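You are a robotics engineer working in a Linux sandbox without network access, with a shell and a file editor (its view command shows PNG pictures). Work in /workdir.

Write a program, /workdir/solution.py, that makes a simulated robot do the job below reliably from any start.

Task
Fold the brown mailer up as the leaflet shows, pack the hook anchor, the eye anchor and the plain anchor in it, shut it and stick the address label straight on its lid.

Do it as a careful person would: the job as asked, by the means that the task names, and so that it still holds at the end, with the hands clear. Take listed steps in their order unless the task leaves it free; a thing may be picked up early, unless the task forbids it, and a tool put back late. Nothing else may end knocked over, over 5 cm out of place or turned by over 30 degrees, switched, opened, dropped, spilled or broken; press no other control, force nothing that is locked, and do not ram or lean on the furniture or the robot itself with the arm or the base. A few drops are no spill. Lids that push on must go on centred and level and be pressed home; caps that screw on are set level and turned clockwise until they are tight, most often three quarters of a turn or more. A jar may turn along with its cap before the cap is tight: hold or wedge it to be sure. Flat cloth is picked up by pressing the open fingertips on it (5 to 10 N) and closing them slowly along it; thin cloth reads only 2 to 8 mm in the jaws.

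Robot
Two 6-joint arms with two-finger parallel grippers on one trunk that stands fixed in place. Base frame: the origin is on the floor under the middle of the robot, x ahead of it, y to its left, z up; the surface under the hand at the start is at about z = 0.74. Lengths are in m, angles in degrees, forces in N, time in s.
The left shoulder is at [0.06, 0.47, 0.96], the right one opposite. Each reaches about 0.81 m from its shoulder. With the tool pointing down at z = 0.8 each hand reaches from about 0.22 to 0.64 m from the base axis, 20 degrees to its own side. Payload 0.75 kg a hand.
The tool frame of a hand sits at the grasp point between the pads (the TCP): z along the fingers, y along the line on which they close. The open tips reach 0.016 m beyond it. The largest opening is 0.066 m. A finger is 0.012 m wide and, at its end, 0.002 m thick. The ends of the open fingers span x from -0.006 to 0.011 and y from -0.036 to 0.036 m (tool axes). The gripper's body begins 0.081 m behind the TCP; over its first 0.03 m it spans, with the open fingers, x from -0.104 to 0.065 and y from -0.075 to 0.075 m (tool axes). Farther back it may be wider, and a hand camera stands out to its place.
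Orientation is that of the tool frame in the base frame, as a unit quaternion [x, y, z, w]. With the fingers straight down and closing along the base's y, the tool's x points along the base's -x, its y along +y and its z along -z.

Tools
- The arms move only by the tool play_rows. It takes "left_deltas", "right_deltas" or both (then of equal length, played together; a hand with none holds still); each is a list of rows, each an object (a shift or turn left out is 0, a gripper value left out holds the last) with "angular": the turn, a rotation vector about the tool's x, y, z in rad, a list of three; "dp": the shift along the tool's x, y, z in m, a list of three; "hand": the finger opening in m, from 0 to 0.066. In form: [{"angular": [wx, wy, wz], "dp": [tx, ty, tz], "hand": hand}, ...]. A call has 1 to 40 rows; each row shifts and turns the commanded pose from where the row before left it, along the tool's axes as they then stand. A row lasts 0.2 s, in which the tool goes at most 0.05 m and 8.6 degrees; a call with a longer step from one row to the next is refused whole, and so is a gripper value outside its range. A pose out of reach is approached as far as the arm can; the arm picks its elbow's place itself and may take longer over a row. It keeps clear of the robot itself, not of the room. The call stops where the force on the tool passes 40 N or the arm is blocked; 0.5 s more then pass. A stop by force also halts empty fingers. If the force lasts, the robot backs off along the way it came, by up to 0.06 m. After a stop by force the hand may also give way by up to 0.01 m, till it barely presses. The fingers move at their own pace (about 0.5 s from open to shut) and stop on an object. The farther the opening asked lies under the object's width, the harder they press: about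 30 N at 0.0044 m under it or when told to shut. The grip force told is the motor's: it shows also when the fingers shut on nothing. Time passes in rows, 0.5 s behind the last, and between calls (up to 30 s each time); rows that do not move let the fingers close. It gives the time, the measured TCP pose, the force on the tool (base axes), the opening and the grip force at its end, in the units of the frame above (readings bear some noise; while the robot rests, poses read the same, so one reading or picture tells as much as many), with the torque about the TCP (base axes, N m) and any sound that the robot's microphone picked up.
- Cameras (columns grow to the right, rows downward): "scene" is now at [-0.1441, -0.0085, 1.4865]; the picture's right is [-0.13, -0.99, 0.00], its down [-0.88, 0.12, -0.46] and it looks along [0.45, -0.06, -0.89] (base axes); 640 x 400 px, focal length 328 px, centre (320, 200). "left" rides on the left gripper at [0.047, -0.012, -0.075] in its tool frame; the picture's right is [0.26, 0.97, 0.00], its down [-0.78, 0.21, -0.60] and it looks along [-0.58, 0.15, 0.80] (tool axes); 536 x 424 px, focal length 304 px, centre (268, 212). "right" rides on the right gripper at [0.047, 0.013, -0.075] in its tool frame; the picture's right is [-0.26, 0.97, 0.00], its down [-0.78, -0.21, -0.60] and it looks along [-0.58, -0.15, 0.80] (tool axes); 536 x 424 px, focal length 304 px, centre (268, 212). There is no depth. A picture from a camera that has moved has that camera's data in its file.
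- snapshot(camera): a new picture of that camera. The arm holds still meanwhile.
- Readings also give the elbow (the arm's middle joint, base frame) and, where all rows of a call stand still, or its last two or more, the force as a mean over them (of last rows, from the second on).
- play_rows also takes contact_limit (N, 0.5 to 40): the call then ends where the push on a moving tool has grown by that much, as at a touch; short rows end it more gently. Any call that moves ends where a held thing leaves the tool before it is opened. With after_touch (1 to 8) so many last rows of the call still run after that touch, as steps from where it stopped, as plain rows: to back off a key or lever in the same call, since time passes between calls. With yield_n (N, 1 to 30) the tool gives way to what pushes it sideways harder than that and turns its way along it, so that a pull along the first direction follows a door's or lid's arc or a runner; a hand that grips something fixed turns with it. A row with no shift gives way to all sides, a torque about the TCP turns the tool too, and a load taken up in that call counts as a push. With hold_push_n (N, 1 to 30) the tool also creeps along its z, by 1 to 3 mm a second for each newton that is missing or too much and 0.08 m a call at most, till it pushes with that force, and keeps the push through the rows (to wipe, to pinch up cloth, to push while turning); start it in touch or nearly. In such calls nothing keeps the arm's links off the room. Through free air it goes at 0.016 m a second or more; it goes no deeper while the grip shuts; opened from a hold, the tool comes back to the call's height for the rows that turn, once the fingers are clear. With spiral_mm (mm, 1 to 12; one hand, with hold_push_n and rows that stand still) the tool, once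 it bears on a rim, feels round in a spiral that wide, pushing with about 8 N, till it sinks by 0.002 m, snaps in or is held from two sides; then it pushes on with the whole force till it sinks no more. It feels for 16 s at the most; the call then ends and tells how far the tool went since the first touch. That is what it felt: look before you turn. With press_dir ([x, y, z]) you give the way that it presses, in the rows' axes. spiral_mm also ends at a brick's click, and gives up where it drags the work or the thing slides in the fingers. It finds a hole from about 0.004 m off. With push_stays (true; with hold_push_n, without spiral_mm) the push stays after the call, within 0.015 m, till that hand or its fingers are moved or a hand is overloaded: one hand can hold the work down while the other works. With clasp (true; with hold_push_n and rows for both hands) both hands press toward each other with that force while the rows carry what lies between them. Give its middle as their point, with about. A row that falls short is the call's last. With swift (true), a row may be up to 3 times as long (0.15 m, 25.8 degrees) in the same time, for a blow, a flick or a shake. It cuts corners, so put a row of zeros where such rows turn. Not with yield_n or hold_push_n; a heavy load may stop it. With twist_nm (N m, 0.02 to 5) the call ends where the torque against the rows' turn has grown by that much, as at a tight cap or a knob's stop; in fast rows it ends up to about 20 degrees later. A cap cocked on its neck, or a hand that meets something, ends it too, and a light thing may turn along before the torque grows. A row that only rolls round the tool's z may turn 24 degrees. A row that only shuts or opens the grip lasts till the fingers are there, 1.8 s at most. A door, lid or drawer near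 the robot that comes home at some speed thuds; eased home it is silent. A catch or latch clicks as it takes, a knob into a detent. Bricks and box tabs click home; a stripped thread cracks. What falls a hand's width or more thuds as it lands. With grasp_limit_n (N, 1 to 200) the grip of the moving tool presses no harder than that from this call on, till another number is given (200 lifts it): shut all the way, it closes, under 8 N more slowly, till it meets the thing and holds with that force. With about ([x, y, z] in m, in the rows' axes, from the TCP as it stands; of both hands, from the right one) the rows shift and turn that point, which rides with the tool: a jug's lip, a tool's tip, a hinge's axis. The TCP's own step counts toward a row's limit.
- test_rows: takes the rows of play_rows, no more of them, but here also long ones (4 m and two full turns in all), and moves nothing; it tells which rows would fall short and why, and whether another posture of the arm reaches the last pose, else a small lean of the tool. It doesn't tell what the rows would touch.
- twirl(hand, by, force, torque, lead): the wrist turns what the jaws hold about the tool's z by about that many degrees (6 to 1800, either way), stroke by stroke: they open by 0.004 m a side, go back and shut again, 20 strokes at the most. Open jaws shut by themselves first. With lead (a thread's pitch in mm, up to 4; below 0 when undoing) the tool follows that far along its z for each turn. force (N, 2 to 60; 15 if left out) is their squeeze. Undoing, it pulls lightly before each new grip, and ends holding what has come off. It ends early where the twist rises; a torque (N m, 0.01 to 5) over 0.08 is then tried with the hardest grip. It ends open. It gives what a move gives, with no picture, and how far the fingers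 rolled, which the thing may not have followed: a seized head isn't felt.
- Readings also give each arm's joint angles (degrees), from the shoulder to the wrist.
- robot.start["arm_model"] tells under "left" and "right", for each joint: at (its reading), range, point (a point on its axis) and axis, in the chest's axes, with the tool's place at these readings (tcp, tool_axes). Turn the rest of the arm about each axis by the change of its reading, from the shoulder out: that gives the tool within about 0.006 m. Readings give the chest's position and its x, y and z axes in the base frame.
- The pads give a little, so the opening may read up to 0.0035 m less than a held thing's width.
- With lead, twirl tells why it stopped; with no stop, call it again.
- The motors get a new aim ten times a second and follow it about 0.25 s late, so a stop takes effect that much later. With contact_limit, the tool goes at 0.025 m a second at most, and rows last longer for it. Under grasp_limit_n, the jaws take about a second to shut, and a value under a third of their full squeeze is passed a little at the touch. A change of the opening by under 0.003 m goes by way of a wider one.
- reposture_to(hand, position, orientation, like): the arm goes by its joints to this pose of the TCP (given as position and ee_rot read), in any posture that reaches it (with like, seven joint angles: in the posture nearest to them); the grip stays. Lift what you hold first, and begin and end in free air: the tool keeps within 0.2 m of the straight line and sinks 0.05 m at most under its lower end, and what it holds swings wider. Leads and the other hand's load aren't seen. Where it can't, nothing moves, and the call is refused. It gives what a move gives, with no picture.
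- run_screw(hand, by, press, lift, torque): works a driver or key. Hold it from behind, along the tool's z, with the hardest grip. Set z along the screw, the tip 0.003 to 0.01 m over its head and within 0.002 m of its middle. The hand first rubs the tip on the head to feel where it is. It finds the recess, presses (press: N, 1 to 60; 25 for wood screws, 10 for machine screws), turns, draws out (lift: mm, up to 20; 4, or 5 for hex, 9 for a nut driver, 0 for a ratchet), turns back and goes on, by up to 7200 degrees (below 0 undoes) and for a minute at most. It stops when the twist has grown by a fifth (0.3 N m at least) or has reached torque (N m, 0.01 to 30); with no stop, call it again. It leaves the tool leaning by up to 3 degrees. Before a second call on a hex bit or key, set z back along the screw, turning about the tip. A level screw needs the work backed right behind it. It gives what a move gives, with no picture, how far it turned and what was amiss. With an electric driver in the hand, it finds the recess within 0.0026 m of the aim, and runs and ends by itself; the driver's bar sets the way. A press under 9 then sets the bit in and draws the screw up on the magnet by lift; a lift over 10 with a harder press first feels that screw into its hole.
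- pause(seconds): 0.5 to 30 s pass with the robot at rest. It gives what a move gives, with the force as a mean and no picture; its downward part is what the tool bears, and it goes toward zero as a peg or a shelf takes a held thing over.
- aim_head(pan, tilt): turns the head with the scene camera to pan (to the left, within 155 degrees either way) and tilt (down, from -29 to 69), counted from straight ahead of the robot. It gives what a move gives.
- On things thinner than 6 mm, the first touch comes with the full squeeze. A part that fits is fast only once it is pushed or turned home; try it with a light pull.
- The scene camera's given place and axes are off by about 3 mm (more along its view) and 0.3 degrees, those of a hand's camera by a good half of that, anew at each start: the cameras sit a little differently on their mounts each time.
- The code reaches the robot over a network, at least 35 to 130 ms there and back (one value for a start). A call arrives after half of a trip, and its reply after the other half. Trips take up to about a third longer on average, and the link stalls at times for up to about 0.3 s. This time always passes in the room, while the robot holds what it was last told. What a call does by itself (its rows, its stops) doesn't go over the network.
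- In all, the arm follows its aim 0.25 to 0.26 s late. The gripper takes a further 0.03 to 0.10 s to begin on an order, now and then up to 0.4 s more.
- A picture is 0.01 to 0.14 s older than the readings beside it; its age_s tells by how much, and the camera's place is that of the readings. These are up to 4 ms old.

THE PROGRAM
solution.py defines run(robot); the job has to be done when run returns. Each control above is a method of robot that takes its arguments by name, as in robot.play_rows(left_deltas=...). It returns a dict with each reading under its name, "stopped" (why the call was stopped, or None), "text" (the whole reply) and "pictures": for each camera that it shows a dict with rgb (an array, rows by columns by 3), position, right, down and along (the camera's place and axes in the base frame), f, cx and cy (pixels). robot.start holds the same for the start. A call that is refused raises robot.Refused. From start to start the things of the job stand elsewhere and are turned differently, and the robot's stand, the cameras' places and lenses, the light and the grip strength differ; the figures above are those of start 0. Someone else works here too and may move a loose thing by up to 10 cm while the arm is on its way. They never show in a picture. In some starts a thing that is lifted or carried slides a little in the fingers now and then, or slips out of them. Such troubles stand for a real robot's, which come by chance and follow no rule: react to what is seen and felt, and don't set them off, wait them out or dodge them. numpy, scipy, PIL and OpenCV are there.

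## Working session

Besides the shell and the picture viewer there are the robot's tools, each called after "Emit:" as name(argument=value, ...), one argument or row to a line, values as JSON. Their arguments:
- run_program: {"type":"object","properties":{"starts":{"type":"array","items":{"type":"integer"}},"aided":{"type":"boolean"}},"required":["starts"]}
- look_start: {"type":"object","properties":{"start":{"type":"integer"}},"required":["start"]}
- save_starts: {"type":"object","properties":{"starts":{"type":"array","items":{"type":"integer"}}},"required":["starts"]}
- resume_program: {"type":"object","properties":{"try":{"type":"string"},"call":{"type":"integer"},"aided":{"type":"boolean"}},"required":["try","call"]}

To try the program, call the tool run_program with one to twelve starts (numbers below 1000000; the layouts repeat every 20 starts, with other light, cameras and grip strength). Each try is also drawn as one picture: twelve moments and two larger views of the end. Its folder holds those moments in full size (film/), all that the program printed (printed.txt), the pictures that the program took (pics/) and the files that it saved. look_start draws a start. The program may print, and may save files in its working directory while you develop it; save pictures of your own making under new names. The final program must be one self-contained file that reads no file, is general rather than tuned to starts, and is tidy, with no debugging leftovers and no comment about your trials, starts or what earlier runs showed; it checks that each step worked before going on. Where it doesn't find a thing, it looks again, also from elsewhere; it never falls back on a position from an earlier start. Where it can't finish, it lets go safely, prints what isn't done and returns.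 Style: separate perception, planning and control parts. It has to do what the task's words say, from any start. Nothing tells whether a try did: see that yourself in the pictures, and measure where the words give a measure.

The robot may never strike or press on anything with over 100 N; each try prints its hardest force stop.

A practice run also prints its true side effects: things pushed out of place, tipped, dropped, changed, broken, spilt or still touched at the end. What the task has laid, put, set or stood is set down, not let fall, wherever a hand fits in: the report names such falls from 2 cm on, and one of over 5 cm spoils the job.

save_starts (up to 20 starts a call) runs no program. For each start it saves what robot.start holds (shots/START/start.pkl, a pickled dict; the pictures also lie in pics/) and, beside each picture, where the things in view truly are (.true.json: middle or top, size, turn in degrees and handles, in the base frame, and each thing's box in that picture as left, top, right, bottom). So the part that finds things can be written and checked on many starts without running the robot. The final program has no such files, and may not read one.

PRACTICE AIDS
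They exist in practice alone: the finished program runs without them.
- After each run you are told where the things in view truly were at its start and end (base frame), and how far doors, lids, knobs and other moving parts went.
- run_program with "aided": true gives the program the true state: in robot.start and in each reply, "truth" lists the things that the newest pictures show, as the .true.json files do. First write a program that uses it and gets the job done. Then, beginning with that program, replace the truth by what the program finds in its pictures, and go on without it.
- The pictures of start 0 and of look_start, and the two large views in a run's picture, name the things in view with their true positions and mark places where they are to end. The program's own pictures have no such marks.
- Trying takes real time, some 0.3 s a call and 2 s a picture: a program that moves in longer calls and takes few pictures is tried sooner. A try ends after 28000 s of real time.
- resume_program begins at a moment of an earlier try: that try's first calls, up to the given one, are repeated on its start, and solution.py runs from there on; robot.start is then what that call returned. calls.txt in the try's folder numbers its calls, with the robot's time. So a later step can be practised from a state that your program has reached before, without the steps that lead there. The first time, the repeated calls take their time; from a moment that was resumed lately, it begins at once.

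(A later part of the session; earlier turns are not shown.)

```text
                                                                                                                                                                                                                                                                                                                                                                                                                                                                                                                                                                                                                                                                                                                                                                                                                                                                                                                                                                                                                                                                                                                                                                                                                                                                                                                                                                                                                                                                                                                                                                                                                                                                                                                                                                                                                                                                                                                                                                                                                                                                                                                                                                                                                                                                                        
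END 428 step 15/17 t=1378 ['stick the label on x2 FAILED']

start 3: the program ran to its end; ended at 968 s after 323 calls; force stops 0; side effects: none; picture: runs/063_start3/film.png
truly, at the start (base frame, m): brown mailer middle [0.285, -0.124, 0.741], turned -71.0 degrees; hook anchor middle [0.452, -0.336, 0.755], turned -99.0 degrees; brown mailer inside top [0.289, -0.122, 0.743], turned -71.0 degrees; eye anchor middle [0.517, -0.345, 0.755], turned -99.0 degrees; plain anchor middle [0.585, -0.337, 0.756], turned -99.0 degrees; address label middle [0.383, 0.292, 0.815], turned -90.0 degrees; brown mailer left back ear middle [0.325, 0.017, 0.741], turned to 0.0 degrees (shut 90.0, open 0.0); brown mailer left lid wing middle [0.41, 0.035, 0.741], turned to 0.0 degrees (shut 90.0, open 0.0); brown mailer back wall middle [0.366, -0.095, 0.741], turned to -0.0 degrees (shut 90.0, open 0.0); brown mailer left outer wall middle [0.243, -0.003, 0.741], turned to -0.0 degrees (shut 90.0, open 0.0); brown mailer lid middle [0.445, -0.068, 0.741], turned to -0.0 degrees (shut 90.0, open 0.0); brown mailer left wall top middle [0.232, 0.027, 0.741], turned to 0.0 degrees (shut 90.0, open 0.0); brown mailer left inner wall middle [0.222, 0.057, 0.741], turned to 0.0 degrees (shut 90.0, open 0.0); orange sample tray middle [0.517, -0.342, 0.748], turned -99.0 degrees; brown mailer tuck flap middle [0.521, -0.042, 0.741], turned to -0.0 degrees (shut 90.0, open 0.0); brown mailer right inner wall middle [0.348, -0.305, 0.741], turned to 0.0 degrees (shut 90.0, open 0.0)
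truly, at the end (base frame, m): brown mailer middle [0.39, -0.023, 0.741], turned -90.0 degrees; hook anchor middle [0.423, -0.034, 0.753], turned -80.0 degrees; brown mailer inside top [0.394, -0.023, 0.743], turned -90.0 degrees; eye anchor middle [0.516, -0.345, 0.755], turned -98.0 degrees; plain anchor middle [0.584, -0.335, 0.756], turned -98.0 degrees; address label middle [0.383, 0.292, 0.815], turned -90.0 degrees; label feeder middle [0.426, 0.292, 0.777], turned -90.0 degrees; teal t-shirt middle [0.527, 0.469, 0.777]; orange sample tray middle [0.516, -0.341, 0.748], turned -99.0 degrees; brown mailer right lid wing middle [0.451, -0.131, 0.855], turned to 0.9 degrees (shut 90.0, open 0.0); blue shorts middle [0.532, -0.559, 0.772]; brown mailer right wall top middle [0.39, -0.118, 0.8], turned to 84.2 degrees (shut 90.0, open 0.0); brown mailer left lid wing middle [0.451, 0.085, 0.855], turned to 0.0 degrees (shut 90.0, open 0.0); brown mailer right front ear middle [0.357, -0.118, 0.77], turned to 89.5 degrees (shut 90.0, open 0.0); brown mailer right inner wall middle [0.39, -0.114, 0.772], turned to 95.1 degrees (shut 90.0, open 0.0); brown mailer left wall top middle [0.39, 0.072, 0.8], turned to 85.0 degrees (shut 90.0, open 0.0)
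truly, parts that move: brown mailer left back ear turns from 90 (shut) to 0 (open) degrees: 0 at the start, -27.8 to 156 on the way, 89.5 at the end; brown mailer left lid wing turns from 90 (shut) to 0 (open) degrees: 0 at the start, 0 to 0.8 on the way, 0 at the end; brown mailer back wall turns from 90 (shut) to 0 (open) degrees: -0 at the start, -0 to 88.5 on the way, 88 at the end; brown mailer left outer wall turns from 90 (shut) to 0 (open) degrees: -0 at the start, -3.4 to 90.4 on the way, 89.5 at the end; brown mailer lid turns from 90 (shut) to 0 (open) degrees: -0 at the start, -0.6 to 1.5 on the way, -0.6 at the end; brown mailer left wall top turns from 90 (shut) to 0 (open) degrees: 0 at the start, -0.2 to 85.1 on the way, 85 at the end; brown mailer left inner wall turns from 90 (shut) to 0 (open) degrees: 0 at the start, 0 to 110 on the way, 94.2 at the end; brown mailer tuck flap turns from 90 (shut) to 0 (open) degrees: -0 at the start, -0 to -0 on the way, -0 at the end

313 find_anchor 0.01 [344. -93. 751.] err(-201.1,-205.4,-4.5,-3.8)
315 find_anchor 0.36 [ 542. -244.  756.] 
319 find_anchor 0.34 [ 521. -299.  756.] err(-20.9,-1.0,1.0,2.9)
Trying to pack the eye anchor: the anchor is not where it was.



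                                                                                                                                                                                                                                                                                                                                                                                                                                                                                                                                                                                                                                                                                                                                                                                                                                                                                                                                                                                                                                                                                                                                                                                                                                                                                                                                                                                                                                                                                                                                                                                                                                                                                                                                                                                                                                                                                                                                                                                                                                                                                                                                                                                                                                                                                        
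END 323 step 9/17 t=968 ['pack the eye anchor x2 FAILED']

start 4: the program ran to its end; ended at 1017 s after 347 calls; force stops 2, the hardest at 45 N; side effects: none; picture: runs/063_start4/film.png
truly, at the start (base frame, m): brown mailer middle [0.264, -0.036, 0.741], turned -83.0 degrees; hook anchor middle [0.346, -0.369, 0.755], turned -90.0 degrees; brown mailer inside top [0.268, -0.036, 0.743], turned -83.0 degrees; eye anchor middle [0.411, -0.369, 0.755], turned -90.0 degrees; plain anchor middle [0.477, -0.35, 0.756], turned -90.0 degrees; address label middle [0.406, 0.279, 0.815], turned -88.0 degrees; brown mailer back wall middle [0.349, -0.025, 0.741], turned to -0.0 degrees (shut 90.0, open 0.0); brown mailer left back ear middle [0.332, 0.093, 0.741], turned to 0.0 degrees (shut 90.0, open 0.0); brown mailer lid middle [0.432, -0.015, 0.741], turned to -0.0 degrees (shut 90.0, open 0.0); brown mailer left lid wing middle [0.419, 0.093, 0.741], turned to 0.0 degrees (shut 90.0, open 0.0); orange sample tray middle [0.41, -0.365, 0.748], turned -90.0 degrees; brown mailer left outer wall middle [0.248, 0.09, 0.741], turned to -0.0 degrees (shut 90.0, open 0.0); brown mailer left wall top middle [0.244, 0.122, 0.741], turned to 0.0 degrees (shut 90.0, open 0.0); brown mailer tuck flap middle [0.512, -0.004, 0.741], turned to -0.0 degrees (shut 90.0, open 0.0); brown mailer left inner wall middle [0.24, 0.154, 0.741], turned to 0.0 degrees (shut 90.0, open 0.0); brown mailer right back ear middle [0.363, -0.144, 0.741], turned to 0.0 degrees (shut 90.0, open 0.0)
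truly, at the end (base frame, m): brown mailer middle [0.44, 0.026, 0.741], turned -65.0 degrees; hook anchor middle [0.477, 0.032, 0.753], turned -59.0 degrees; brown mailer inside top [0.444, 0.028, 0.743], turned -65.0 degrees; eye anchor middle [0.407, -0.375, 0.755], turned -96.0 degrees; plain anchor middle [0.474, -0.362, 0.756], turned -95.0 degrees; address label middle [0.406, 0.279, 0.815], turned -88.0 degrees; orange sample tray middle [0.407, -0.371, 0.748], turned -95.0 degrees; label feeder middle [0.449, 0.28, 0.777], turned -88.0 degrees; teal t-shirt middle [0.527, 0.469, 0.777]; brown mailer left lid wing middle [0.454, 0.152, 0.855], turned to 0.5 degrees (shut 90.0, open 0.0); blue shorts middle [0.532, -0.559, 0.772]; brown mailer left wall top middle [0.399, 0.112, 0.8], turned to 83.4 degrees (shut 90.0, open 0.0); brown mailer left outer wall middle [0.398, 0.115, 0.771], turned to 89.5 degrees (shut 90.0, open 0.0); brown mailer left inner wall middle [0.401, 0.109, 0.772], turned to 95.8 degrees (shut 90.0, open 0.0); brown mailer tuck flap middle [0.507, 0.058, 0.934], turned to 0.1 degrees (shut 90.0, open 0.0); brown mailer lid middle [0.5, 0.055, 0.854], turned to -0.1 degrees (shut 90.0, open 0.0)
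truly, parts that move: brown mailer back wall turns from 90 (shut) to 0 (open) degrees: -0 at the start, -0.1 to 88.8 on the way, 84.8 at the end; brown mailer left back ear turns from 90 (shut) to 0 (open) degrees: 0 at the start, -28.1 to 153.2 on the way, 89.5 at the end; brown mailer lid turns from 90 (shut) to 0 (open) degrees: -0 at the start, -1.5 to 1.5 on the way, -0.1 at the end; brown mailer left lid wing turns from 90 (shut) to 0 (open) degrees: 0 at the start, 0 to 0.7 on the way, 0.5 at the end; brown mailer left outer wall turns from 90 (shut) to 0 (open) degrees: -0 at the start, -3.7 to 90.4 on the way, 89.5 at the end; brown mailer left wall top turns from 90 (shut) to 0 (open) degrees: 0 at the start, -0.2 to 83.5 on the way, 83.4 at the end; brown mailer tuck flap turns from 90 (shut) to 0 (open) degrees: -0 at the start, -0 to 0.2 on the way, 0.1 at the end; brown mailer left inner wall turns from 90 (shut) to 0 (open) degrees: 0 at the start, 0 to 108.8 on the way, 95.8 at the end
hand): the force on the tool passed its limit at 40 N (the readings are from after the stop); the commande []
339   work pack:2173 r(1,-0,9) e(1.4,-0.4,-0.8) F(-2,-0,2) w21.5
Trying to pack the eye anchor: a hand was stopped on its way.



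                                                                                                                                                                                                                                                                                                                                                                                                                                                                                                                                                                                                                                                                                                                                                                                                                                                                                                                                                                                                                                                                                                                                                                                                                                                                                                                                                                                                                                                                                                                                                                                                                                                                                                                                                                                                                                                                                                                                                                                                                                                                                                                                                                                                                                                                                        
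END 346 step 9/17 t=1017 ['pack the eye anchor x2 FAILED']

start 5: the program ran to its end; ended at 1049 s after 332 calls; force stops 1, the hardest at 48 N; side effects: sample tray was pushed out of place; picture: runs/063_start5/film.png
truly, at the start (base frame, m): brown mailer middle [0.3, -0.077, 0.741], turned -81.0 degrees; hook anchor middle [0.305, -0.387, 0.755], turned -176.0 degrees; brown mailer inside top [0.304, -0.076, 0.743], turned -81.0 degrees; eye anchor middle [0.309, -0.452, 0.755], turned -176.0 degrees; plain anchor middle [0.333, -0.517, 0.756], turned -176.0 degrees; address label middle [0.382, 0.304, 0.815], turned -102.0 degrees; brown mailer left outer wall middle [0.279, 0.049, 0.741], turned to -0.0 degrees (shut 90.0, open 0.0); brown mailer left wall top middle [0.274, 0.081, 0.741], turned to 0.0 degrees (shut 90.0, open 0.0); brown mailer left front ear middle [0.198, 0.028, 0.741], turned to -0.0 degrees (shut 90.0, open 0.0); brown mailer front wall middle [0.216, -0.09, 0.741], turned to 0.0 degrees (shut 90.0, open 0.0); brown mailer left back ear middle [0.364, 0.055, 0.741], turned to 0.0 degrees (shut 90.0, open 0.0); brown mailer back wall middle [0.384, -0.063, 0.741], turned to -0.0 degrees (shut 90.0, open 0.0); orange sample tray middle [0.313, -0.451, 0.748], turned -176.0 degrees; brown mailer left inner wall middle [0.269, 0.113, 0.741], turned to 0.0 degrees (shut 90.0, open 0.0); brown mailer right inner wall middle [0.33, -0.266, 0.741], turned to 0.0 degrees (shut 90.0, open 0.0); brown mailer left lid wing middle [0.451, 0.057, 0.741], turned to 0.0 degrees (shut 90.0, open 0.0)
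truly, at the end (base frame, m): brown mailer middle [0.449, 0.112, 0.741], turned -126.0 degrees; hook anchor middle [0.468, 0.083, 0.753], turned -116.0 degrees; brown mailer inside top [0.452, 0.109, 0.743], turned -126.0 degrees; eye anchor middle [0.43, 0.11, 0.754], turned -125.0 degrees; plain anchor middle [0.329, -0.51, 0.749], turned -177.0 degrees; address label middle [0.382, 0.304, 0.815], turned -102.0 degrees; label feeder middle [0.424, 0.295, 0.777], turned -102.0 degrees; teal t-shirt middle [0.527, 0.469, 0.777]; blue shorts middle [0.532, -0.559, 0.772]; brown mailer left wall top middle [0.504, 0.189, 0.8], turned to 81.0 degrees (shut 90.0, open 0.0); brown mailer front wall middle [0.401, 0.146, 0.77], turned to 85.6 degrees (shut 90.0, open 0.0); brown mailer left outer wall middle [0.506, 0.192, 0.771], turned to 90.0 degrees (shut 90.0, open 0.0); brown mailer left inner wall middle [0.502, 0.186, 0.772], turned to 98.2 degrees (shut 90.0, open 0.0); brown mailer left lid wing middle [0.563, 0.163, 0.855], turned to 0.3 degrees (shut 90.0, open 0.0); brown mailer tuck flap middle [0.504, 0.072, 0.934], turned to -0.0 degrees (shut 90.0, open 0.0); brown mailer lid middle [0.5, 0.075, 0.854], turned to -0.1 degrees (shut 90.0, open 0.0)
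truly, parts that move: brown mailer left outer wall turns from 90 (shut) to 0 (open) degrees: -0 at the start, -3.4 to 90.4 on the way, 90 at the end; brown mailer left wall top turns from 90 (shut) to 0 (open) degrees: 0 at the start, -0.2 to 81.1 on the way, 81 at the end; brown mailer left front ear turns from 90 (shut) to 0 (open) degrees: -0 at the start, -23.7 to 148.5 on the way, 89.5 at the end; brown mailer front wall turns from 90 (shut) to 0 (open) degrees: 0 at the start, 0 to 144.9 on the way, 85.6 at the end; brown mailer left back ear turns from 90 (shut) to 0 (open) degrees: 0 at the start, -11.1 to 151.1 on the way, 89.5 at the end; brown mailer back wall turns from 90 (shut) to 0 (open) degrees: -0 at the start, -0.1 to 89.4 on the way, 86.6 at the end; brown mailer left inner wall turns from 90 (shut) to 0 (open) degrees: 0 at the start, 0 to 110 on the way, 98.2 at the end; brown mailer right inner wall turns from 90 (shut) to 0 (open) degrees: 0 at the start, 0 to 109.6 on the way, 89.7 at the end
): the force on the tool passed its limit at 48 N (the readings are from after the stop); the commande []
325   work pack:2173 r(2,-0,9) e(1.7,-0.4,-0.7) F(1,-1,7) w13.0
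Trying to pack the plain anchor: a hand was stopped on its way.



                                                                                                                                                                                                                                                                                                                                                                                                                                                                                                                                                                                                                                                                                                                                                                                                                                                                                                                                                                                                                                                                                                                                                                                                                                                                                                                                                                                                                                                                                                                                                                                                                                                                                                                                                                                                                                                                                                                                                                                                                                                                                                                                                                                                                                                                                        
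END 332 step 10/17 t=1048 ['pack the plain anchor x2 FAILED']

start 7: the program ran to its end; ended at 1065 s after 368 calls; force stops 1, the hardest at 41 N; side effects: none; picture: runs/063_start7/film.png
truly, at the start (base frame, m): brown mailer middle [0.323, -0.001, 0.741], turned -104.0 degrees; hook anchor middle [0.396, -0.319, 0.755], turned -90.0 degrees; brown mailer inside top [0.327, -0.002, 0.743], turned -104.0 degrees; eye anchor middle [0.461, -0.319, 0.755], turned -90.0 degrees; plain anchor middle [0.527, -0.3, 0.756], turned -90.0 degrees; address label middle [0.49, 0.299, 0.815], turned -118.0 degrees; brown mailer left outer wall middle [0.353, 0.123, 0.741], turned to -0.0 degrees (shut 90.0, open 0.0); brown mailer left wall top middle [0.361, 0.155, 0.741], turned to 0.0 degrees (shut 90.0, open 0.0); brown mailer left back ear middle [0.433, 0.096, 0.741], turned to 0.0 degrees (shut 90.0, open 0.0); brown mailer left front ear middle [0.269, 0.136, 0.741], turned to -0.0 degrees (shut 90.0, open 0.0); brown mailer left inner wall middle [0.368, 0.185, 0.741], turned to 0.0 degrees (shut 90.0, open 0.0); brown mailer back wall middle [0.406, -0.021, 0.741], turned to -0.0 degrees (shut 90.0, open 0.0); brown mailer front wall middle [0.24, 0.019, 0.741], turned to 0.0 degrees (shut 90.0, open 0.0); brown mailer left lid wing middle [0.514, 0.064, 0.741], turned to 0.0 degrees (shut 90.0, open 0.0); brown mailer lid middle [0.487, -0.041, 0.741], turned to -0.0 degrees (shut 90.0, open 0.0); brown mailer right outer wall middle [0.292, -0.125, 0.741], turned to -0.0 degrees (shut 90.0, open 0.0)
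truly, at the end (base frame, m): address label middle [0.49, 0.299, 0.815], turned -118.0 degrees; orange sample tray middle [0.452, -0.32, 0.748], turned -92.0 degrees; label feeder middle [0.528, 0.279, 0.777], turned -118.0 degrees; teal t-shirt middle [0.577, 0.519, 0.777]; blue shorts middle [0.582, -0.509, 0.772]; brown mailer right wall top middle [0.403, -0.119, 0.8], turned to 87.0 degrees (shut 90.0, open 0.0); brown mailer left wall top middle [0.404, 0.071, 0.8], turned to 84.9 degrees (shut 90.0, open 0.0)
truly, parts that move: brown mailer left outer wall turns from 90 (shut) to 0 (open) degrees: -0 at the start, -1.9 to 90.4 on the way, 89.5 at the end; brown mailer left wall top turns from 90 (shut) to 0 (open) degrees: 0 at the start, -0.1 to 84.9 on the way, 84.9 at the end; brown mailer left back ear turns from 90 (shut) to 0 (open) degrees: 0 at the start, -23.4 to 150.8 on the way, 89.5 at the end; brown mailer left front ear turns from 90 (shut) to 0 (open) degrees: -0 at the start, -29.7 to 147.2 on the way, 89.5 at the end; brown mailer left inner wall turns from 90 (shut) to 0 (open) degrees: 0 at the start, 0 to 109.2 on the way, 94.4 at the end; brown mailer back wall turns from 90 (shut) to 0 (open) degrees: -0 at the start, -0 to 91.3 on the way, 91.3 at the end; brown mailer front wall turns from 90 (shut) to 0 (open) degrees: 0 at the start, 0 to 147.3 on the way, 89 at the end; brown mailer left lid wing turns from 90 (shut) to 0 (open) degrees: 0 at the start, -0.7 to 172 on the way, 98.4 at the end
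eder 0.00 None 
Trying to stick the label on: the label is not where it was.
368   hover _run_module_as_main:203 l(329,422,998) e(-1.2,2.3,-1.6) F(7,-2,1) w66.0 r(336,-421,1014) e(5.7,-1.3,13.6) F(1,0,-0) w66.0



                                                                                                                                                                                                                                                                                                                                                                                                                                                                                                                                                                                                                                                                                                                                                                                                                                                                                                                                                                                                                                                                                                                                                                                                                                                                                                                                                                                                                                                                                                                                                                                                                                                                                                                                                                                                                                                                                                                                                                                                                                                                                                                                                                                                                                                                          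              
END 368 step 15/17 t=1065 ['pack the eye anchor x2', 'stick the label on x2 FAILED']

start 8: the program ran to its end; ended at 948 s after 323 calls; force stops 1, the hardest at 41 N; side effects: none; picture: runs/063_start8/film.png
truly, at the start (base frame, m): brown mailer middle [0.357, 0.003, 0.741], turned -96.0 degrees; hook anchor middle [0.396, -0.369, 0.755], turned -90.0 degrees; brown mailer inside top [0.361, 0.002, 0.743], turned -96.0 degrees; eye anchor middle [0.461, -0.369, 0.755], turned -90.0 degrees; plain anchor middle [0.527, -0.35, 0.756], turned -90.0 degrees; address label middle [0.437, 0.296, 0.815], turned -114.0 degrees; brown mailer front wall middle [0.272, 0.012, 0.741], turned to 0.0 degrees (shut 90.0, open 0.0); brown mailer left outer wall middle [0.371, 0.13, 0.741], turned to -0.0 degrees (shut 90.0, open 0.0); brown mailer left front ear middle [0.286, 0.131, 0.741], turned to -0.0 degrees (shut 90.0, open 0.0); brown mailer back wall middle [0.442, -0.006, 0.741], turned to -0.0 degrees (shut 90.0, open 0.0); brown mailer left wall top middle [0.374, 0.162, 0.741], turned to 0.0 degrees (shut 90.0, open 0.0); brown mailer left back ear middle [0.453, 0.113, 0.741], turned to 0.0 degrees (shut 90.0, open 0.0); brown mailer left inner wall middle [0.377, 0.193, 0.741], turned to 0.0 degrees (shut 90.0, open 0.0); brown mailer right outer wall middle [0.344, -0.124, 0.741], turned to -0.0 degrees (shut 90.0, open 0.0); brown mailer right front ear middle [0.261, -0.108, 0.741], turned to -0.0 degrees (shut 90.0, open 0.0); brown mailer lid middle [0.526, -0.015, 0.741], turned to -0.0 degrees (shut 90.0, open 0.0)
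truly, at the end (base frame, m): brown mailer middle [0.385, -0.022, 0.741], turned -90.0 degrees; hook anchor middle [0.42, -0.036, 0.753], turned -84.0 degrees; brown mailer inside top [0.389, -0.022, 0.743], turned -90.0 degrees; eye anchor middle [0.46, -0.373, 0.755], turned -93.0 degrees; plain anchor middle [0.527, -0.358, 0.756], turned -93.0 degrees; address label middle [0.437, 0.296, 0.815], turned -114.0 degrees; orange sample tray middle [0.46, -0.369, 0.748], turned -93.0 degrees; label feeder middle [0.476, 0.278, 0.777], turned -114.0 degrees; brown mailer right lid wing middle [0.45, -0.13, 0.855], turned to 0.1 degrees (shut 90.0, open 0.0); teal t-shirt middle [0.577, 0.469, 0.777]; brown mailer right wall top middle [0.385, -0.117, 0.8], turned to 87.0 degrees (shut 90.0, open 0.0); blue shorts middle [0.582, -0.559, 0.772]; brown mailer right front ear middle [0.353, -0.117, 0.769], turned to 89.5 degrees (shut 90.0, open 0.0); brown mailer left lid wing middle [0.45, 0.087, 0.855], turned to 0.5 degrees (shut 90.0, open 0.0); brown mailer right inner wall middle [0.385, -0.113, 0.771], turned to 92.3 degrees (shut 90.0, open 0.0); brown mailer left wall top middle [0.384, 0.073, 0.8], turned to 83.9 degrees (shut 90.0, open 0.0)
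truly, parts that move: brown mailer front wall turns from 90 (shut) to 0 (open) degrees: 0 at the start, 0 to 147.1 on the way, 89.6 at the end; brown mailer left outer wall turns from 90 (shut) to 0 (open) degrees: -0 at the start, -1.6 to 90.4 on the way, 89.5 at the end; brown mailer left front ear turns from 90 (shut) to 0 (open) degrees: -0 at the start, -28.6 to 142.5 on the way, 89.5 at the end; brown mailer back wall turns from 90 (shut) to 0 (open) degrees: -0 at the start, -0.1 to 90.4 on the way, 85.8 at the end; brown mailer left wall top turns from 90 (shut) to 0 (open) degrees: 0 at the start, -0.2 to 84 on the way, 83.9 at the end; brown mailer left back ear turns from 90 (shut) to 0 (open) degrees: 0 at the start, -22.1 to 151.3 on the way, 89.5 at the end; brown mailer left inner wall turns from 90 (shut) to 0 (open) degrees: 0 at the start, -0.1 to 109.5 on the way, 95.4 at the end; brown mailer right outer wall turns from 90 (shut) to 0 (open) degrees: -0 at the start, -0.2 to 90.4 on the way, 89.5 at the end
62. 751.] err(-405.6,-87.9,-4.3,-136.0)
317 find_anchor 0.28 [ 549. -471.  756.] err(117.9,93.8,1.0,100.9)
319 find_anchor 0.33 [ 579. -469.  756.] err(114.9,123.4,1.0,-76.1)
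Trying to pack the eye anchor: the anchor is not where it was.



                                                                                                                                                                                                                                                                                                                                                                                                                                                                                                                                                                                                                                                                                                                                                                                                                                                                                                                                                                                                                                                                                                                                                                                                                                                                                                                                                                                                                                                                                                                                                                                                                                                                                                                                                                                                                                                                                                                                                                                                                                                                                                                                                                                                                                                                                        
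END 323 step 9/17 t=948 ['pack the eye anchor x2 FAILED']

start 9: the program ran to its end; ended at 951 s after 326 calls; force stops 2, the hardest at 42 N; side effects: sample tray was pushed out of place; picture: runs/063_start9/film.png
truly, at the start (base frame, m): brown mailer middle [0.341, 0.05, 0.741], turned -73.0 degrees; hook anchor middle [0.396, -0.319, 0.755], turned -90.0 degrees; brown mailer inside top [0.345, 0.051, 0.743], turned -73.0 degrees; eye anchor middle [0.461, -0.319, 0.755], turned -90.0 degrees; plain anchor middle [0.527, -0.3, 0.756], turned -90.0 degrees; address label middle [0.469, 0.3, 0.815], turned -86.0 degrees; brown mailer back wall middle [0.423, 0.074, 0.741], turned to -0.0 degrees (shut 90.0, open 0.0); brown mailer left outer wall middle [0.305, 0.172, 0.741], turned to -0.0 degrees (shut 90.0, open 0.0); brown mailer left back ear middle [0.388, 0.189, 0.741], turned to 0.0 degrees (shut 90.0, open 0.0); brown mailer front wall middle [0.259, 0.026, 0.741], turned to 0.0 degrees (shut 90.0, open 0.0); brown mailer left wall top middle [0.295, 0.203, 0.741], turned to 0.0 degrees (shut 90.0, open 0.0); brown mailer left front ear middle [0.226, 0.141, 0.741], turned to -0.0 degrees (shut 90.0, open 0.0); brown mailer left inner wall middle [0.286, 0.234, 0.741], turned to 0.0 degrees (shut 90.0, open 0.0); brown mailer lid middle [0.503, 0.098, 0.741], turned to -0.0 degrees (shut 90.0, open 0.0); brown mailer right outer wall middle [0.377, -0.072, 0.741], turned to -0.0 degrees (shut 90.0, open 0.0); brown mailer left lid wing middle [0.473, 0.202, 0.741], turned to 0.0 degrees (shut 90.0, open 0.0)
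truly, at the end (base frame, m): brown mailer middle [0.44, 0.018, 0.741], turned -65.0 degrees; eye anchor middle [0.457, -0.328, 0.751], turned -91.0 degrees; plain anchor middle [0.443, -0.016, 0.824], turned -92.0 degrees; address label middle [0.469, 0.3, 0.815], turned -86.0 degrees; label feeder middle [0.512, 0.303, 0.777], turned -86.0 degrees; brown mailer left lid wing middle [0.453, 0.143, 0.855], turned to -0.8 degrees (shut 90.0, open 0.0); teal t-shirt middle [0.577, 0.519, 0.777]; blue shorts middle [0.582, -0.509, 0.772]; brown mailer left wall top middle [0.4, 0.104, 0.8], turned to 86.2 degrees (shut 90.0, open 0.0); brown mailer left outer wall middle [0.398, 0.107, 0.771], turned to 89.5 degrees (shut 90.0, open 0.0); brown mailer left inner wall middle [0.401, 0.1, 0.771], turned to 93.1 degrees (shut 90.0, open 0.0); brown mailer left front ear middle [0.372, 0.09, 0.769], turned to 89.5 degrees (shut 90.0, open 0.0); brown mailer tuck flap middle [0.504, 0.048, 0.934], turned to 0.1 degrees (shut 90.0, open 0.0); brown mailer right front ear middle [0.453, -0.082, 0.769], turned to 89.5 degrees (shut 90.0, open 0.0); brown mailer right wall top middle [0.481, -0.068, 0.8], turned to 88.1 degrees (shut 90.0, open 0.0); brown mailer lid middle [0.499, 0.045, 0.854], turned to -0.3 degrees (shut 90.0, open 0.0)
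truly, parts that move: brown mailer back wall turns from 90 (shut) to 0 (open) degrees: -0 at the start, -0.1 to 89.6 on the way, 86.2 at the end; brown mailer left outer wall turns from 90 (shut) to 0 (open) degrees: -0 at the start, -1.8 to 90.4 on the way, 89.5 at the end; brown mailer left back ear turns from 90 (shut) to 0 (open) degrees: 0 at the start, -26.8 to 152.7 on the way, 89.5 at the end; brown mailer front wall turns from 90 (shut) to 0 (open) degrees: 0 at the start, 0 to 147.1 on the way, 91.3 at the end; brown mailer left wall top turns from 90 (shut) to 0 (open) degrees: 0 at the start, -0.2 to 86.4 on the way, 86.2 at the end; brown mailer left front ear turns from 90 (shut) to 0 (open) degrees: -0 at the start, -28.5 to 146.9 on the way, 89.5 at the end; brown mailer left inner wall turns from 90 (shut) to 0 (open) degrees: 0 at the start, 0 to 110.4 on the way, 93.1 at the end; brown mailer lid turns from 90 (shut) to 0 (open) degrees: -0 at the start, -1.5 to 1.6 on the way, -0.3 at the end
t hand): the force on the tool passed its limit at 42 N (the readings are from after the stop); the commande []
319   work pack:2173 r(4,-0,9) e(3.8,-0.3,-1.3) F(0,-1,2) w12.9
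Trying to pack the eye anchor: a hand was stopped on its way.



                                                                                                                                                                                                                                                                                                                                                                                                                                                                                                                                                                                                                                                                                                                                                                                                                                                                                                                                                                                                                                                                                                                                                                                                                                                                                                                                                                                                                                                                                                                                                                                                                                                                                                                                                                                                                                                                                                                                                                                                                                                                                                                                                                                                                                                                                        
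END 326 step 9/17 t=951 ['pack the eye anchor x2 FAILED']

start 13: the program ran to its end; ended at 909 s after 306 calls; force stops 1, the hardest at 45 N; side effects: none; picture: runs/063_start13/film.png
truly, at the start (base frame, m): brown mailer middle [0.346, -0.023, 0.741], turned -105.0 degrees; hook anchor middle [0.396, -0.319, 0.755], turned -90.0 degrees; brown mailer inside top [0.35, -0.024, 0.743], turned -105.0 degrees; eye anchor middle [0.461, -0.319, 0.755], turned -90.0 degrees; plain anchor middle [0.527, -0.3, 0.756], turned -90.0 degrees; address label middle [0.46, 0.323, 0.815], turned -117.0 degrees; brown mailer left outer wall middle [0.38, 0.1, 0.741], turned to -0.0 degrees (shut 90.0, open 0.0); brown mailer left front ear middle [0.297, 0.115, 0.741], turned to -0.0 degrees (shut 90.0, open 0.0); brown mailer left wall top middle [0.389, 0.131, 0.741], turned to 0.0 degrees (shut 90.0, open 0.0); brown mailer left inner wall middle [0.397, 0.162, 0.741], turned to 0.0 degrees (shut 90.0, open 0.0); brown mailer front wall middle [0.264, 0.0, 0.741], turned to 0.0 degrees (shut 90.0, open 0.0); brown mailer left back ear middle [0.459, 0.07, 0.741], turned to 0.0 degrees (shut 90.0, open 0.0); brown mailer back wall middle [0.428, -0.045, 0.741], turned to -0.0 degrees (shut 90.0, open 0.0); orange sample tray middle [0.46, -0.315, 0.748], turned -90.0 degrees; brown mailer left lid wing middle [0.539, 0.036, 0.741], turned to 0.0 degrees (shut 90.0, open 0.0); brown mailer right front ear middle [0.233, -0.116, 0.741], turned to -0.0 degrees (shut 90.0, open 0.0)
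truly, at the end (base frame, m): brown mailer middle [0.389, -0.024, 0.741], turned -89.0 degrees; hook anchor middle [0.429, -0.04, 0.753], turned -90.0 degrees; brown mailer inside top [0.393, -0.024, 0.743], turned -89.0 degrees; eye anchor middle [0.458, -0.321, 0.755], turned -92.0 degrees; plain anchor middle [0.524, -0.304, 0.756], turned -92.0 degrees; address label middle [0.46, 0.323, 0.815], turned -117.0 degrees; orange sample tray middle [0.458, -0.317, 0.748], turned -92.0 degrees; label feeder middle [0.498, 0.304, 0.777], turned -117.0 degrees; brown mailer right lid wing middle [0.456, -0.132, 0.855], turned to -0.1 degrees (shut 90.0, open 0.0); teal t-shirt middle [0.577, 0.519, 0.777]; blue shorts middle [0.582, -0.509, 0.772]; brown mailer right wall top middle [0.389, -0.12, 0.8], turned to 87.0 degrees (shut 90.0, open 0.0); brown mailer right front ear middle [0.356, -0.12, 0.771], turned to 89.4 degrees (shut 90.0, open 0.0); brown mailer right outer wall middle [0.389, -0.123, 0.771], turned to 89.5 degrees (shut 90.0, open 0.0); brown mailer right inner wall middle [0.389, -0.116, 0.771], turned to 92.3 degrees (shut 90.0, open 0.0); brown mailer left lid wing middle [0.454, 0.085, 0.855], turned to 0.4 degrees (shut 90.0, open 0.0)
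truly, parts that move: brown mailer left outer wall turns from 90 (shut) to 0 (open) degrees: -0 at the start, -0.5 to 90.4 on the way, 89.5 at the end; brown mailer left front ear turns from 90 (shut) to 0 (open) degrees: -0 at the start, -26.2 to 150.6 on the way, 89.5 at the end; brown mailer left wall top turns from 90 (shut) to 0 (open) degrees: 0 at the start, -0.2 to 92.4 on the way, 91.6 at the end; brown mailer left inner wall turns from 90 (shut) to 0 (open) degrees: 0 at the start, 0 to 109.9 on the way, 87.7 at the end; brown mailer front wall turns from 90 (shut) to 0 (open) degrees: 0 at the start, 0 to 145.7 on the way, 85.8 at the end; brown mailer left back ear turns from 90 (shut) to 0 (open) degrees: 0 at the start, -26.6 to 147.3 on the way, 89.4 at the end; brown mailer back wall turns from 90 (shut) to 0 (open) degrees: -0 at the start, -0.1 to 88.7 on the way, 84.7 at the end; brown mailer left lid wing turns from 90 (shut) to 0 (open) degrees: 0 at the start, 0 to 0.5 on the way, 0.4 at the end
41. -97. 752.] err(-194.9,-124.4,-2.8,3.0)
300 find_anchor 0.28 [ 542. -271.  756.] err(-28.0,81.9,1.0,149.7)
302 find_anchor 0.39 [ 530. -294.  756.] err(-4.8,71.3,1.0,-1.1)
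Trying to pack the eye anchor: the anchor is not where it was.



                                                                                                                                                                                                                                                                                                                                                                                                                                                                                                                                                                                                                                                                                                                                                                                                                                                                                                                                                                                                                                                                                                                                                                                                                                                                                                                                                                                                                                                                                                                                                                                                                                                                                                                                                                                                                                                                                                                                                                                                                                                                                                                                                                                                                                                                                        
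END 306 step 9/17 t=909 ['pack the eye anchor x2 FAILED']

start 16: the program ran to its end; ended at 876 s after 292 calls; force stops 0; side effects: none; picture: runs/063_start16/film.png
truly, at the start (base frame, m): brown mailer middle [0.335, 0.02, 0.741], turned -83.0 degrees; hook anchor middle [0.628, -0.264, 0.755], turned 100.0 degrees; brown mailer inside top [0.339, 0.021, 0.743], turned -83.0 degrees; eye anchor middle [0.564, -0.275, 0.755], turned 100.0 degrees; plain anchor middle [0.502, -0.305, 0.756], turned 100.0 degrees; address label middle [0.395, 0.322, 0.815], turned -98.0 degrees; brown mailer left outer wall middle [0.319, 0.147, 0.741], turned to -0.0 degrees (shut 90.0, open 0.0); brown mailer back wall middle [0.42, 0.031, 0.741], turned to -0.0 degrees (shut 90.0, open 0.0); brown mailer left back ear middle [0.403, 0.15, 0.741], turned to 0.0 degrees (shut 90.0, open 0.0); brown mailer left wall top middle [0.315, 0.179, 0.741], turned to 0.0 degrees (shut 90.0, open 0.0); brown mailer front wall middle [0.251, 0.009, 0.741], turned to 0.0 degrees (shut 90.0, open 0.0); brown mailer left front ear middle [0.236, 0.128, 0.741], turned to -0.0 degrees (shut 90.0, open 0.0); brown mailer left inner wall middle [0.311, 0.21, 0.741], turned to 0.0 degrees (shut 90.0, open 0.0); brown mailer lid middle [0.503, 0.042, 0.741], turned to -0.0 degrees (shut 90.0, open 0.0); brown mailer left lid wing middle [0.49, 0.149, 0.741], turned to 0.0 degrees (shut 90.0, open 0.0); brown mailer right outer wall middle [0.352, -0.106, 0.741], turned to -0.0 degrees (shut 90.0, open 0.0)
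truly, at the end (base frame, m): brown mailer middle [0.396, -0.03, 0.741], turned -90.0 degrees; hook anchor middle [0.611, -0.267, 0.755], turned 99.0 degrees; brown mailer inside top [0.4, -0.03, 0.743], turned -90.0 degrees; eye anchor middle [0.546, -0.277, 0.755], turned 98.0 degrees; plain anchor middle [0.484, -0.307, 0.756], turned 99.0 degrees; address label middle [0.395, 0.322, 0.815], turned -98.0 degrees; label feeder middle [0.438, 0.316, 0.777], turned -98.0 degrees; brown mailer right lid wing middle [0.459, -0.138, 0.855], turned to 1.2 degrees (shut 90.0, open 0.0); teal t-shirt middle [0.577, 0.519, 0.777]; blue shorts middle [0.582, -0.509, 0.772]; brown mailer right wall top middle [0.395, -0.125, 0.8], turned to 86.0 degrees (shut 90.0, open 0.0); orange sample tray middle [0.546, -0.281, 0.748], turned 99.0 degrees; brown mailer right front ear middle [0.362, -0.125, 0.771], turned to 89.5 degrees (shut 90.0, open 0.0); brown mailer right outer wall middle [0.395, -0.128, 0.771], turned to 89.5 degrees (shut 90.0, open 0.0); brown mailer right inner wall middle [0.395, -0.121, 0.771], turned to 93.3 degrees (shut 90.0, open 0.0); brown mailer left lid wing middle [0.46, 0.078, 0.855], turned to 0.1 degrees (shut 90.0, open 0.0)
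truly, parts that move: brown mailer left outer wall turns from 90 (shut) to 0 (open) degrees: -0 at the start, -7.7 to 90.4 on the way, 89.5 at the end; brown mailer back wall turns from 90 (shut) to 0 (open) degrees: -0 at the start, -0.1 to 89.3 on the way, 86.1 at the end; brown mailer left back ear turns from 90 (shut) to 0 (open) degrees: 0 at the start, -11.7 to 153.1 on the way, 90 at the end; brown mailer left wall top turns from 90 (shut) to 0 (open) degrees: 0 at the start, -0.3 to 95 on the way, 93.4 at the end; brown mailer front wall turns from 90 (shut) to 0 (open) degrees: 0 at the start, 0 to 147.4 on the way, 86.1 at the end; brown mailer left front ear turns from 90 (shut) to 0 (open) degrees: -0 at the start, -29.8 to 149 on the way, 89.5 at the end; brown mailer left inner wall turns from 90 (shut) to 0 (open) degrees: 0 at the start, 0 to 110.1 on the way, 85.9 at the end; brown mailer lid turns from 90 (shut) to 0 (open) degrees: -0 at the start, -0 to 1.5 on the way, 0.3 at the end
[ 624. -292.  756.] err(-2.5,-2.2,1.0,6.3)
285 find_anchor 0.64 [ 623. -281.  756.] err(8.0,-2.8,1.0,2.6)
288   work pack:2163 r(0,-0,12) e(0.2,-0.4,2.0) F(-5,18,5) w22.3
Trying to pack the hook anchor: the anchor is not in the fingers.



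                                                                                                                                                                                                                                                                                                                                                                                                                                                                                                                                                                                                                                                                                                                                                                                                                                                                                                                                                                                                                                                                                                                                                                                                                                                                                                                                                                                                                                                                                                                                                                                                                                                                                                                                                                                                                                                                                                                                                                                                                                                                                                                                                                                                                                                                                        
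END 292 step 8/17 t=876 ['pack the hook anchor x2 FAILED']

start 18: the program ran to its end; ended at 864 s after 291 calls; force stops 1, the hardest at 40 N; side effects: sample tray was pushed out of place; picture: runs/063_start18/film.png
truly, at the start (base frame, m): brown mailer middle [0.323, -0.007, 0.741], turned -89.0 degrees; hook anchor middle [0.396, -0.319, 0.755], turned -90.0 degrees; brown mailer inside top [0.327, -0.006, 0.743], turned -89.0 degrees; eye anchor middle [0.461, -0.319, 0.755], turned -90.0 degrees; plain anchor middle [0.527, -0.3, 0.756], turned -90.0 degrees; address label middle [0.493, 0.302, 0.815], turned -59.0 degrees; brown mailer left outer wall middle [0.321, 0.121, 0.741], turned to -0.0 degrees (shut 90.0, open 0.0); brown mailer left wall top middle [0.321, 0.153, 0.741], turned to 0.0 degrees (shut 90.0, open 0.0); brown mailer left back ear middle [0.406, 0.114, 0.741], turned to 0.0 degrees (shut 90.0, open 0.0); brown mailer left inner wall middle [0.321, 0.185, 0.741], turned to 0.0 degrees (shut 90.0, open 0.0); brown mailer left front ear middle [0.237, 0.112, 0.741], turned to -0.0 degrees (shut 90.0, open 0.0); brown mailer back wall middle [0.408, -0.006, 0.741], turned to -0.0 degrees (shut 90.0, open 0.0); brown mailer front wall middle [0.237, -0.007, 0.741], turned to 0.0 degrees (shut 90.0, open 0.0); brown mailer left lid wing middle [0.492, 0.104, 0.741], turned to 0.0 degrees (shut 90.0, open 0.0); brown mailer lid middle [0.492, -0.005, 0.741], turned to -0.0 degrees (shut 90.0, open 0.0); brown mailer right inner wall middle [0.325, -0.198, 0.741], turned to 0.0 degrees (shut 90.0, open 0.0)
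truly, at the end (base frame, m): brown mailer middle [0.437, 0.037, 0.741], turned -64.0 degrees; hook anchor middle [0.474, 0.042, 0.753], turned -59.0 degrees; eye anchor middle [0.466, -0.327, 0.751], turned -92.0 degrees; plain anchor middle [0.423, -0.021, 0.824], turned -94.0 degrees; address label middle [0.493, 0.302, 0.815], turned -59.0 degrees; brown mailer left lid wing middle [0.447, 0.163, 0.855], turned to 0.2 degrees (shut 90.0, open 0.0); label feeder middle [0.53, 0.324, 0.777], turned -59.0 degrees; teal t-shirt middle [0.577, 0.519, 0.777]; blue shorts middle [0.582, -0.509, 0.772]; brown mailer left wall top middle [0.395, 0.123, 0.8], turned to 83.2 degrees (shut 90.0, open 0.0); brown mailer left outer wall middle [0.393, 0.126, 0.771], turned to 89.5 degrees (shut 90.0, open 0.0); brown mailer left inner wall middle [0.396, 0.119, 0.772], turned to 96.0 degrees (shut 90.0, open 0.0); brown mailer tuck flap middle [0.5, 0.069, 0.934], turned to -0.0 degrees (shut 90.0, open 0.0); brown mailer lid middle [0.495, 0.066, 0.854], turned to -0.5 degrees (shut 90.0, open 0.0); brown mailer right front ear middle [0.451, -0.062, 0.769], turned to 89.5 degrees (shut 90.0, open 0.0)
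truly, parts that move: brown mailer left outer wall turns from 90 (shut) to 0 (open) degrees: -0 at the start, -2.2 to 90.4 on the way, 89.5 at the end; brown mailer left wall top turns from 90 (shut) to 0 (open) degrees: 0 at the start, -0.2 to 83.3 on the way, 83.2 at the end; brown mailer left back ear turns from 90 (shut) to 0 (open) degrees: 0 at the start, -22.6 to 149.4 on the way, 89.5 at the end; brown mailer left inner wall turns from 90 (shut) to 0 (open) degrees: 0 at the start, 0 to 111 on the way, 96 at the end; brown mailer left front ear turns from 90 (shut) to 0 (open) degrees: -0 at the start, -27.9 to 151.1 on the way, 89.5 at the end; brown mailer back wall turns from 90 (shut) to 0 (open) degrees: -0 at the start, -0.1 to 89.8 on the way, 86.2 at the end; brown mailer front wall turns from 90 (shut) to 0 (open) degrees: 0 at the start, 0 to 147 on the way, 91.3 at the end; brown mailer left lid wing turns from 90 (shut) to 0 (open) degrees: 0 at the start, 0 to 0.2 on the way, 0.2 at the end
rr(2.0,-2.4,0.2,-0.3) at(437,37,26) 2s
286 right NO 0.55/58 err(2.0,-2.4,0.2,-0.3) at(437,37,26) F85/91
286 right NO 0.54/60 err(2.0,-2.4,0.2,-0.3) at(437,37,26) F85/91
Trying to pack the eye anchor: the mailer does not look as expected.



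                                                                                                                                                                                                                                                                                                                                                                                                                                                                                                                                                                                                                                                                                                                                                                                                                                                                                                                                                                                                                                                                                                                                                                                                                                                                                                                                                                                                                                                                                                                                                                                                                                                                                                                                                                                                                                                                                                                                                                                                                                                                                                                                                                                                                                                                                        
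END 291 step 9/17 t=864 ['pack the eye anchor x2 FAILED']

start 19: the program ran to its end; ended at 1062 s after 359 calls; force stops 2, the hardest at 50 N; side effects: none; picture: runs/063_start19/film.png
truly, at the start (base frame, m): brown mailer middle [0.255, -0.074, 0.741], turned -95.0 degrees; hook anchor middle [0.346, -0.319, 0.755], turned -90.0 degrees; brown mailer inside top [0.259, -0.074, 0.743], turned -95.0 degrees; eye anchor middle [0.411, -0.319, 0.755], turned -90.0 degrees; plain anchor middle [0.477, -0.3, 0.756], turned -90.0 degrees; address label middle [0.43, 0.26, 0.815], turned -91.0 degrees; brown mailer left back ear middle [0.349, 0.038, 0.741], turned to 0.0 degrees (shut 90.0, open 0.0); brown mailer left outer wall middle [0.266, 0.053, 0.741], turned to -0.0 degrees (shut 90.0, open 0.0); brown mailer left wall top middle [0.269, 0.086, 0.741], turned to 0.0 degrees (shut 90.0, open 0.0); brown mailer left lid wing middle [0.434, 0.019, 0.741], turned to 0.0 degrees (shut 90.0, open 0.0); brown mailer left inner wall middle [0.272, 0.117, 0.741], turned to 0.0 degrees (shut 90.0, open 0.0); brown mailer back wall middle [0.34, -0.081, 0.741], turned to -0.0 degrees (shut 90.0, open 0.0); brown mailer lid middle [0.424, -0.089, 0.741], turned to -0.0 degrees (shut 90.0, open 0.0); brown mailer tuck flap middle [0.503, -0.096, 0.741], turned to -0.0 degrees (shut 90.0, open 0.0); label feeder middle [0.473, 0.26, 0.777], turned -91.0 degrees; orange sample tray middle [0.41, -0.315, 0.748], turned -90.0 degrees
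truly, at the end (base frame, m): brown mailer middle [0.445, 0.019, 0.741], turned -64.0 degrees; hook anchor middle [0.48, 0.025, 0.753], turned -55.0 degrees; brown mailer inside top [0.448, 0.021, 0.743], turned -64.0 degrees; eye anchor middle [0.416, -0.318, 0.755], turned -99.0 degrees; plain anchor middle [0.485, -0.308, 0.756], turned -98.0 degrees; address label middle [0.43, 0.26, 0.815], turned -91.0 degrees; orange sample tray middle [0.418, -0.314, 0.748], turned -98.0 degrees; blue shorts middle [0.532, -0.509, 0.772]; teal t-shirt middle [0.527, 0.519, 0.777]; label feeder middle [0.473, 0.26, 0.777], turned -91.0 degrees; brown mailer left lid wing middle [0.458, 0.146, 0.855], turned to 0.5 degrees (shut 90.0, open 0.0); brown mailer left wall top middle [0.402, 0.105, 0.8], turned to 87.4 degrees (shut 90.0, open 0.0); brown mailer left outer wall middle [0.401, 0.107, 0.771], turned to 89.5 degrees (shut 90.0, open 0.0); brown mailer left inner wall middle [0.404, 0.101, 0.771], turned to 91.9 degrees (shut 90.0, open 0.0); brown mailer tuck flap middle [0.513, 0.053, 0.934], turned to 0.3 degrees (shut 90.0, open 0.0); brown mailer right front ear middle [0.459, -0.08, 0.769], turned to 89.5 degrees (shut 90.0, open 0.0)
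truly, parts that move: brown mailer left back ear turns from 90 (shut) to 0 (open) degrees: 0 at the start, -21.7 to 150.7 on the way, 89.5 at the end; brown mailer left outer wall turns from 90 (shut) to 0 (open) degrees: -0 at the start, -1.4 to 90.4 on the way, 89.5 at the end; brown mailer left wall top turns from 90 (shut) to 0 (open) degrees: 0 at the start, -0.2 to 87.7 on the way, 87.4 at the end; brown mailer left lid wing turns from 90 (shut) to 0 (open) degrees: 0 at the start, -0.1 to 0.7 on the way, 0.5 at the end; brown mailer left inner wall turns from 90 (shut) to 0 (open) degrees: 0 at the start, -0.1 to 109.6 on the way, 91.9 at the end; brown mailer back wall turns from 90 (shut) to 0 (open) degrees: -0 at the start, -0.1 to 88.2 on the way, 84.2 at the end; brown mailer lid turns from 90 (shut) to 0 (open) degrees: -0 at the start, -1.3 to 1.5 on the way, -0.2 at the end; brown mailer tuck flap turns from 90 (shut) to 0 (open) degrees: -0 at the start, -0 to 0.4 on the way, 0.3 at the end
hand): the force on the tool passed its limit at 41 N (the readings are from after the stop); the commande []
352   work pack:2173 r(0,-1,9) e(0.3,-0.7,-0.9) F(-2,-1,1) w21.8
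Trying to pack the eye anchor: a hand was stopped on its way.



                                                                                                                                                                                                                                                                                                                                                                                                                                                                                                                                                                                                                                                                                                                                                                                                                                                                                                                                                                                                                                                                                                                                                                                                                                                                                                                                                                                                                                                                                                                                                                                                                                                                                                                                                                                                                                                                                                                                                                                                                                                                                                                                                                                                                                                                                        
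END 359 step 9/17 t=1062 ['pack the eye anchor x2 FAILED']
```

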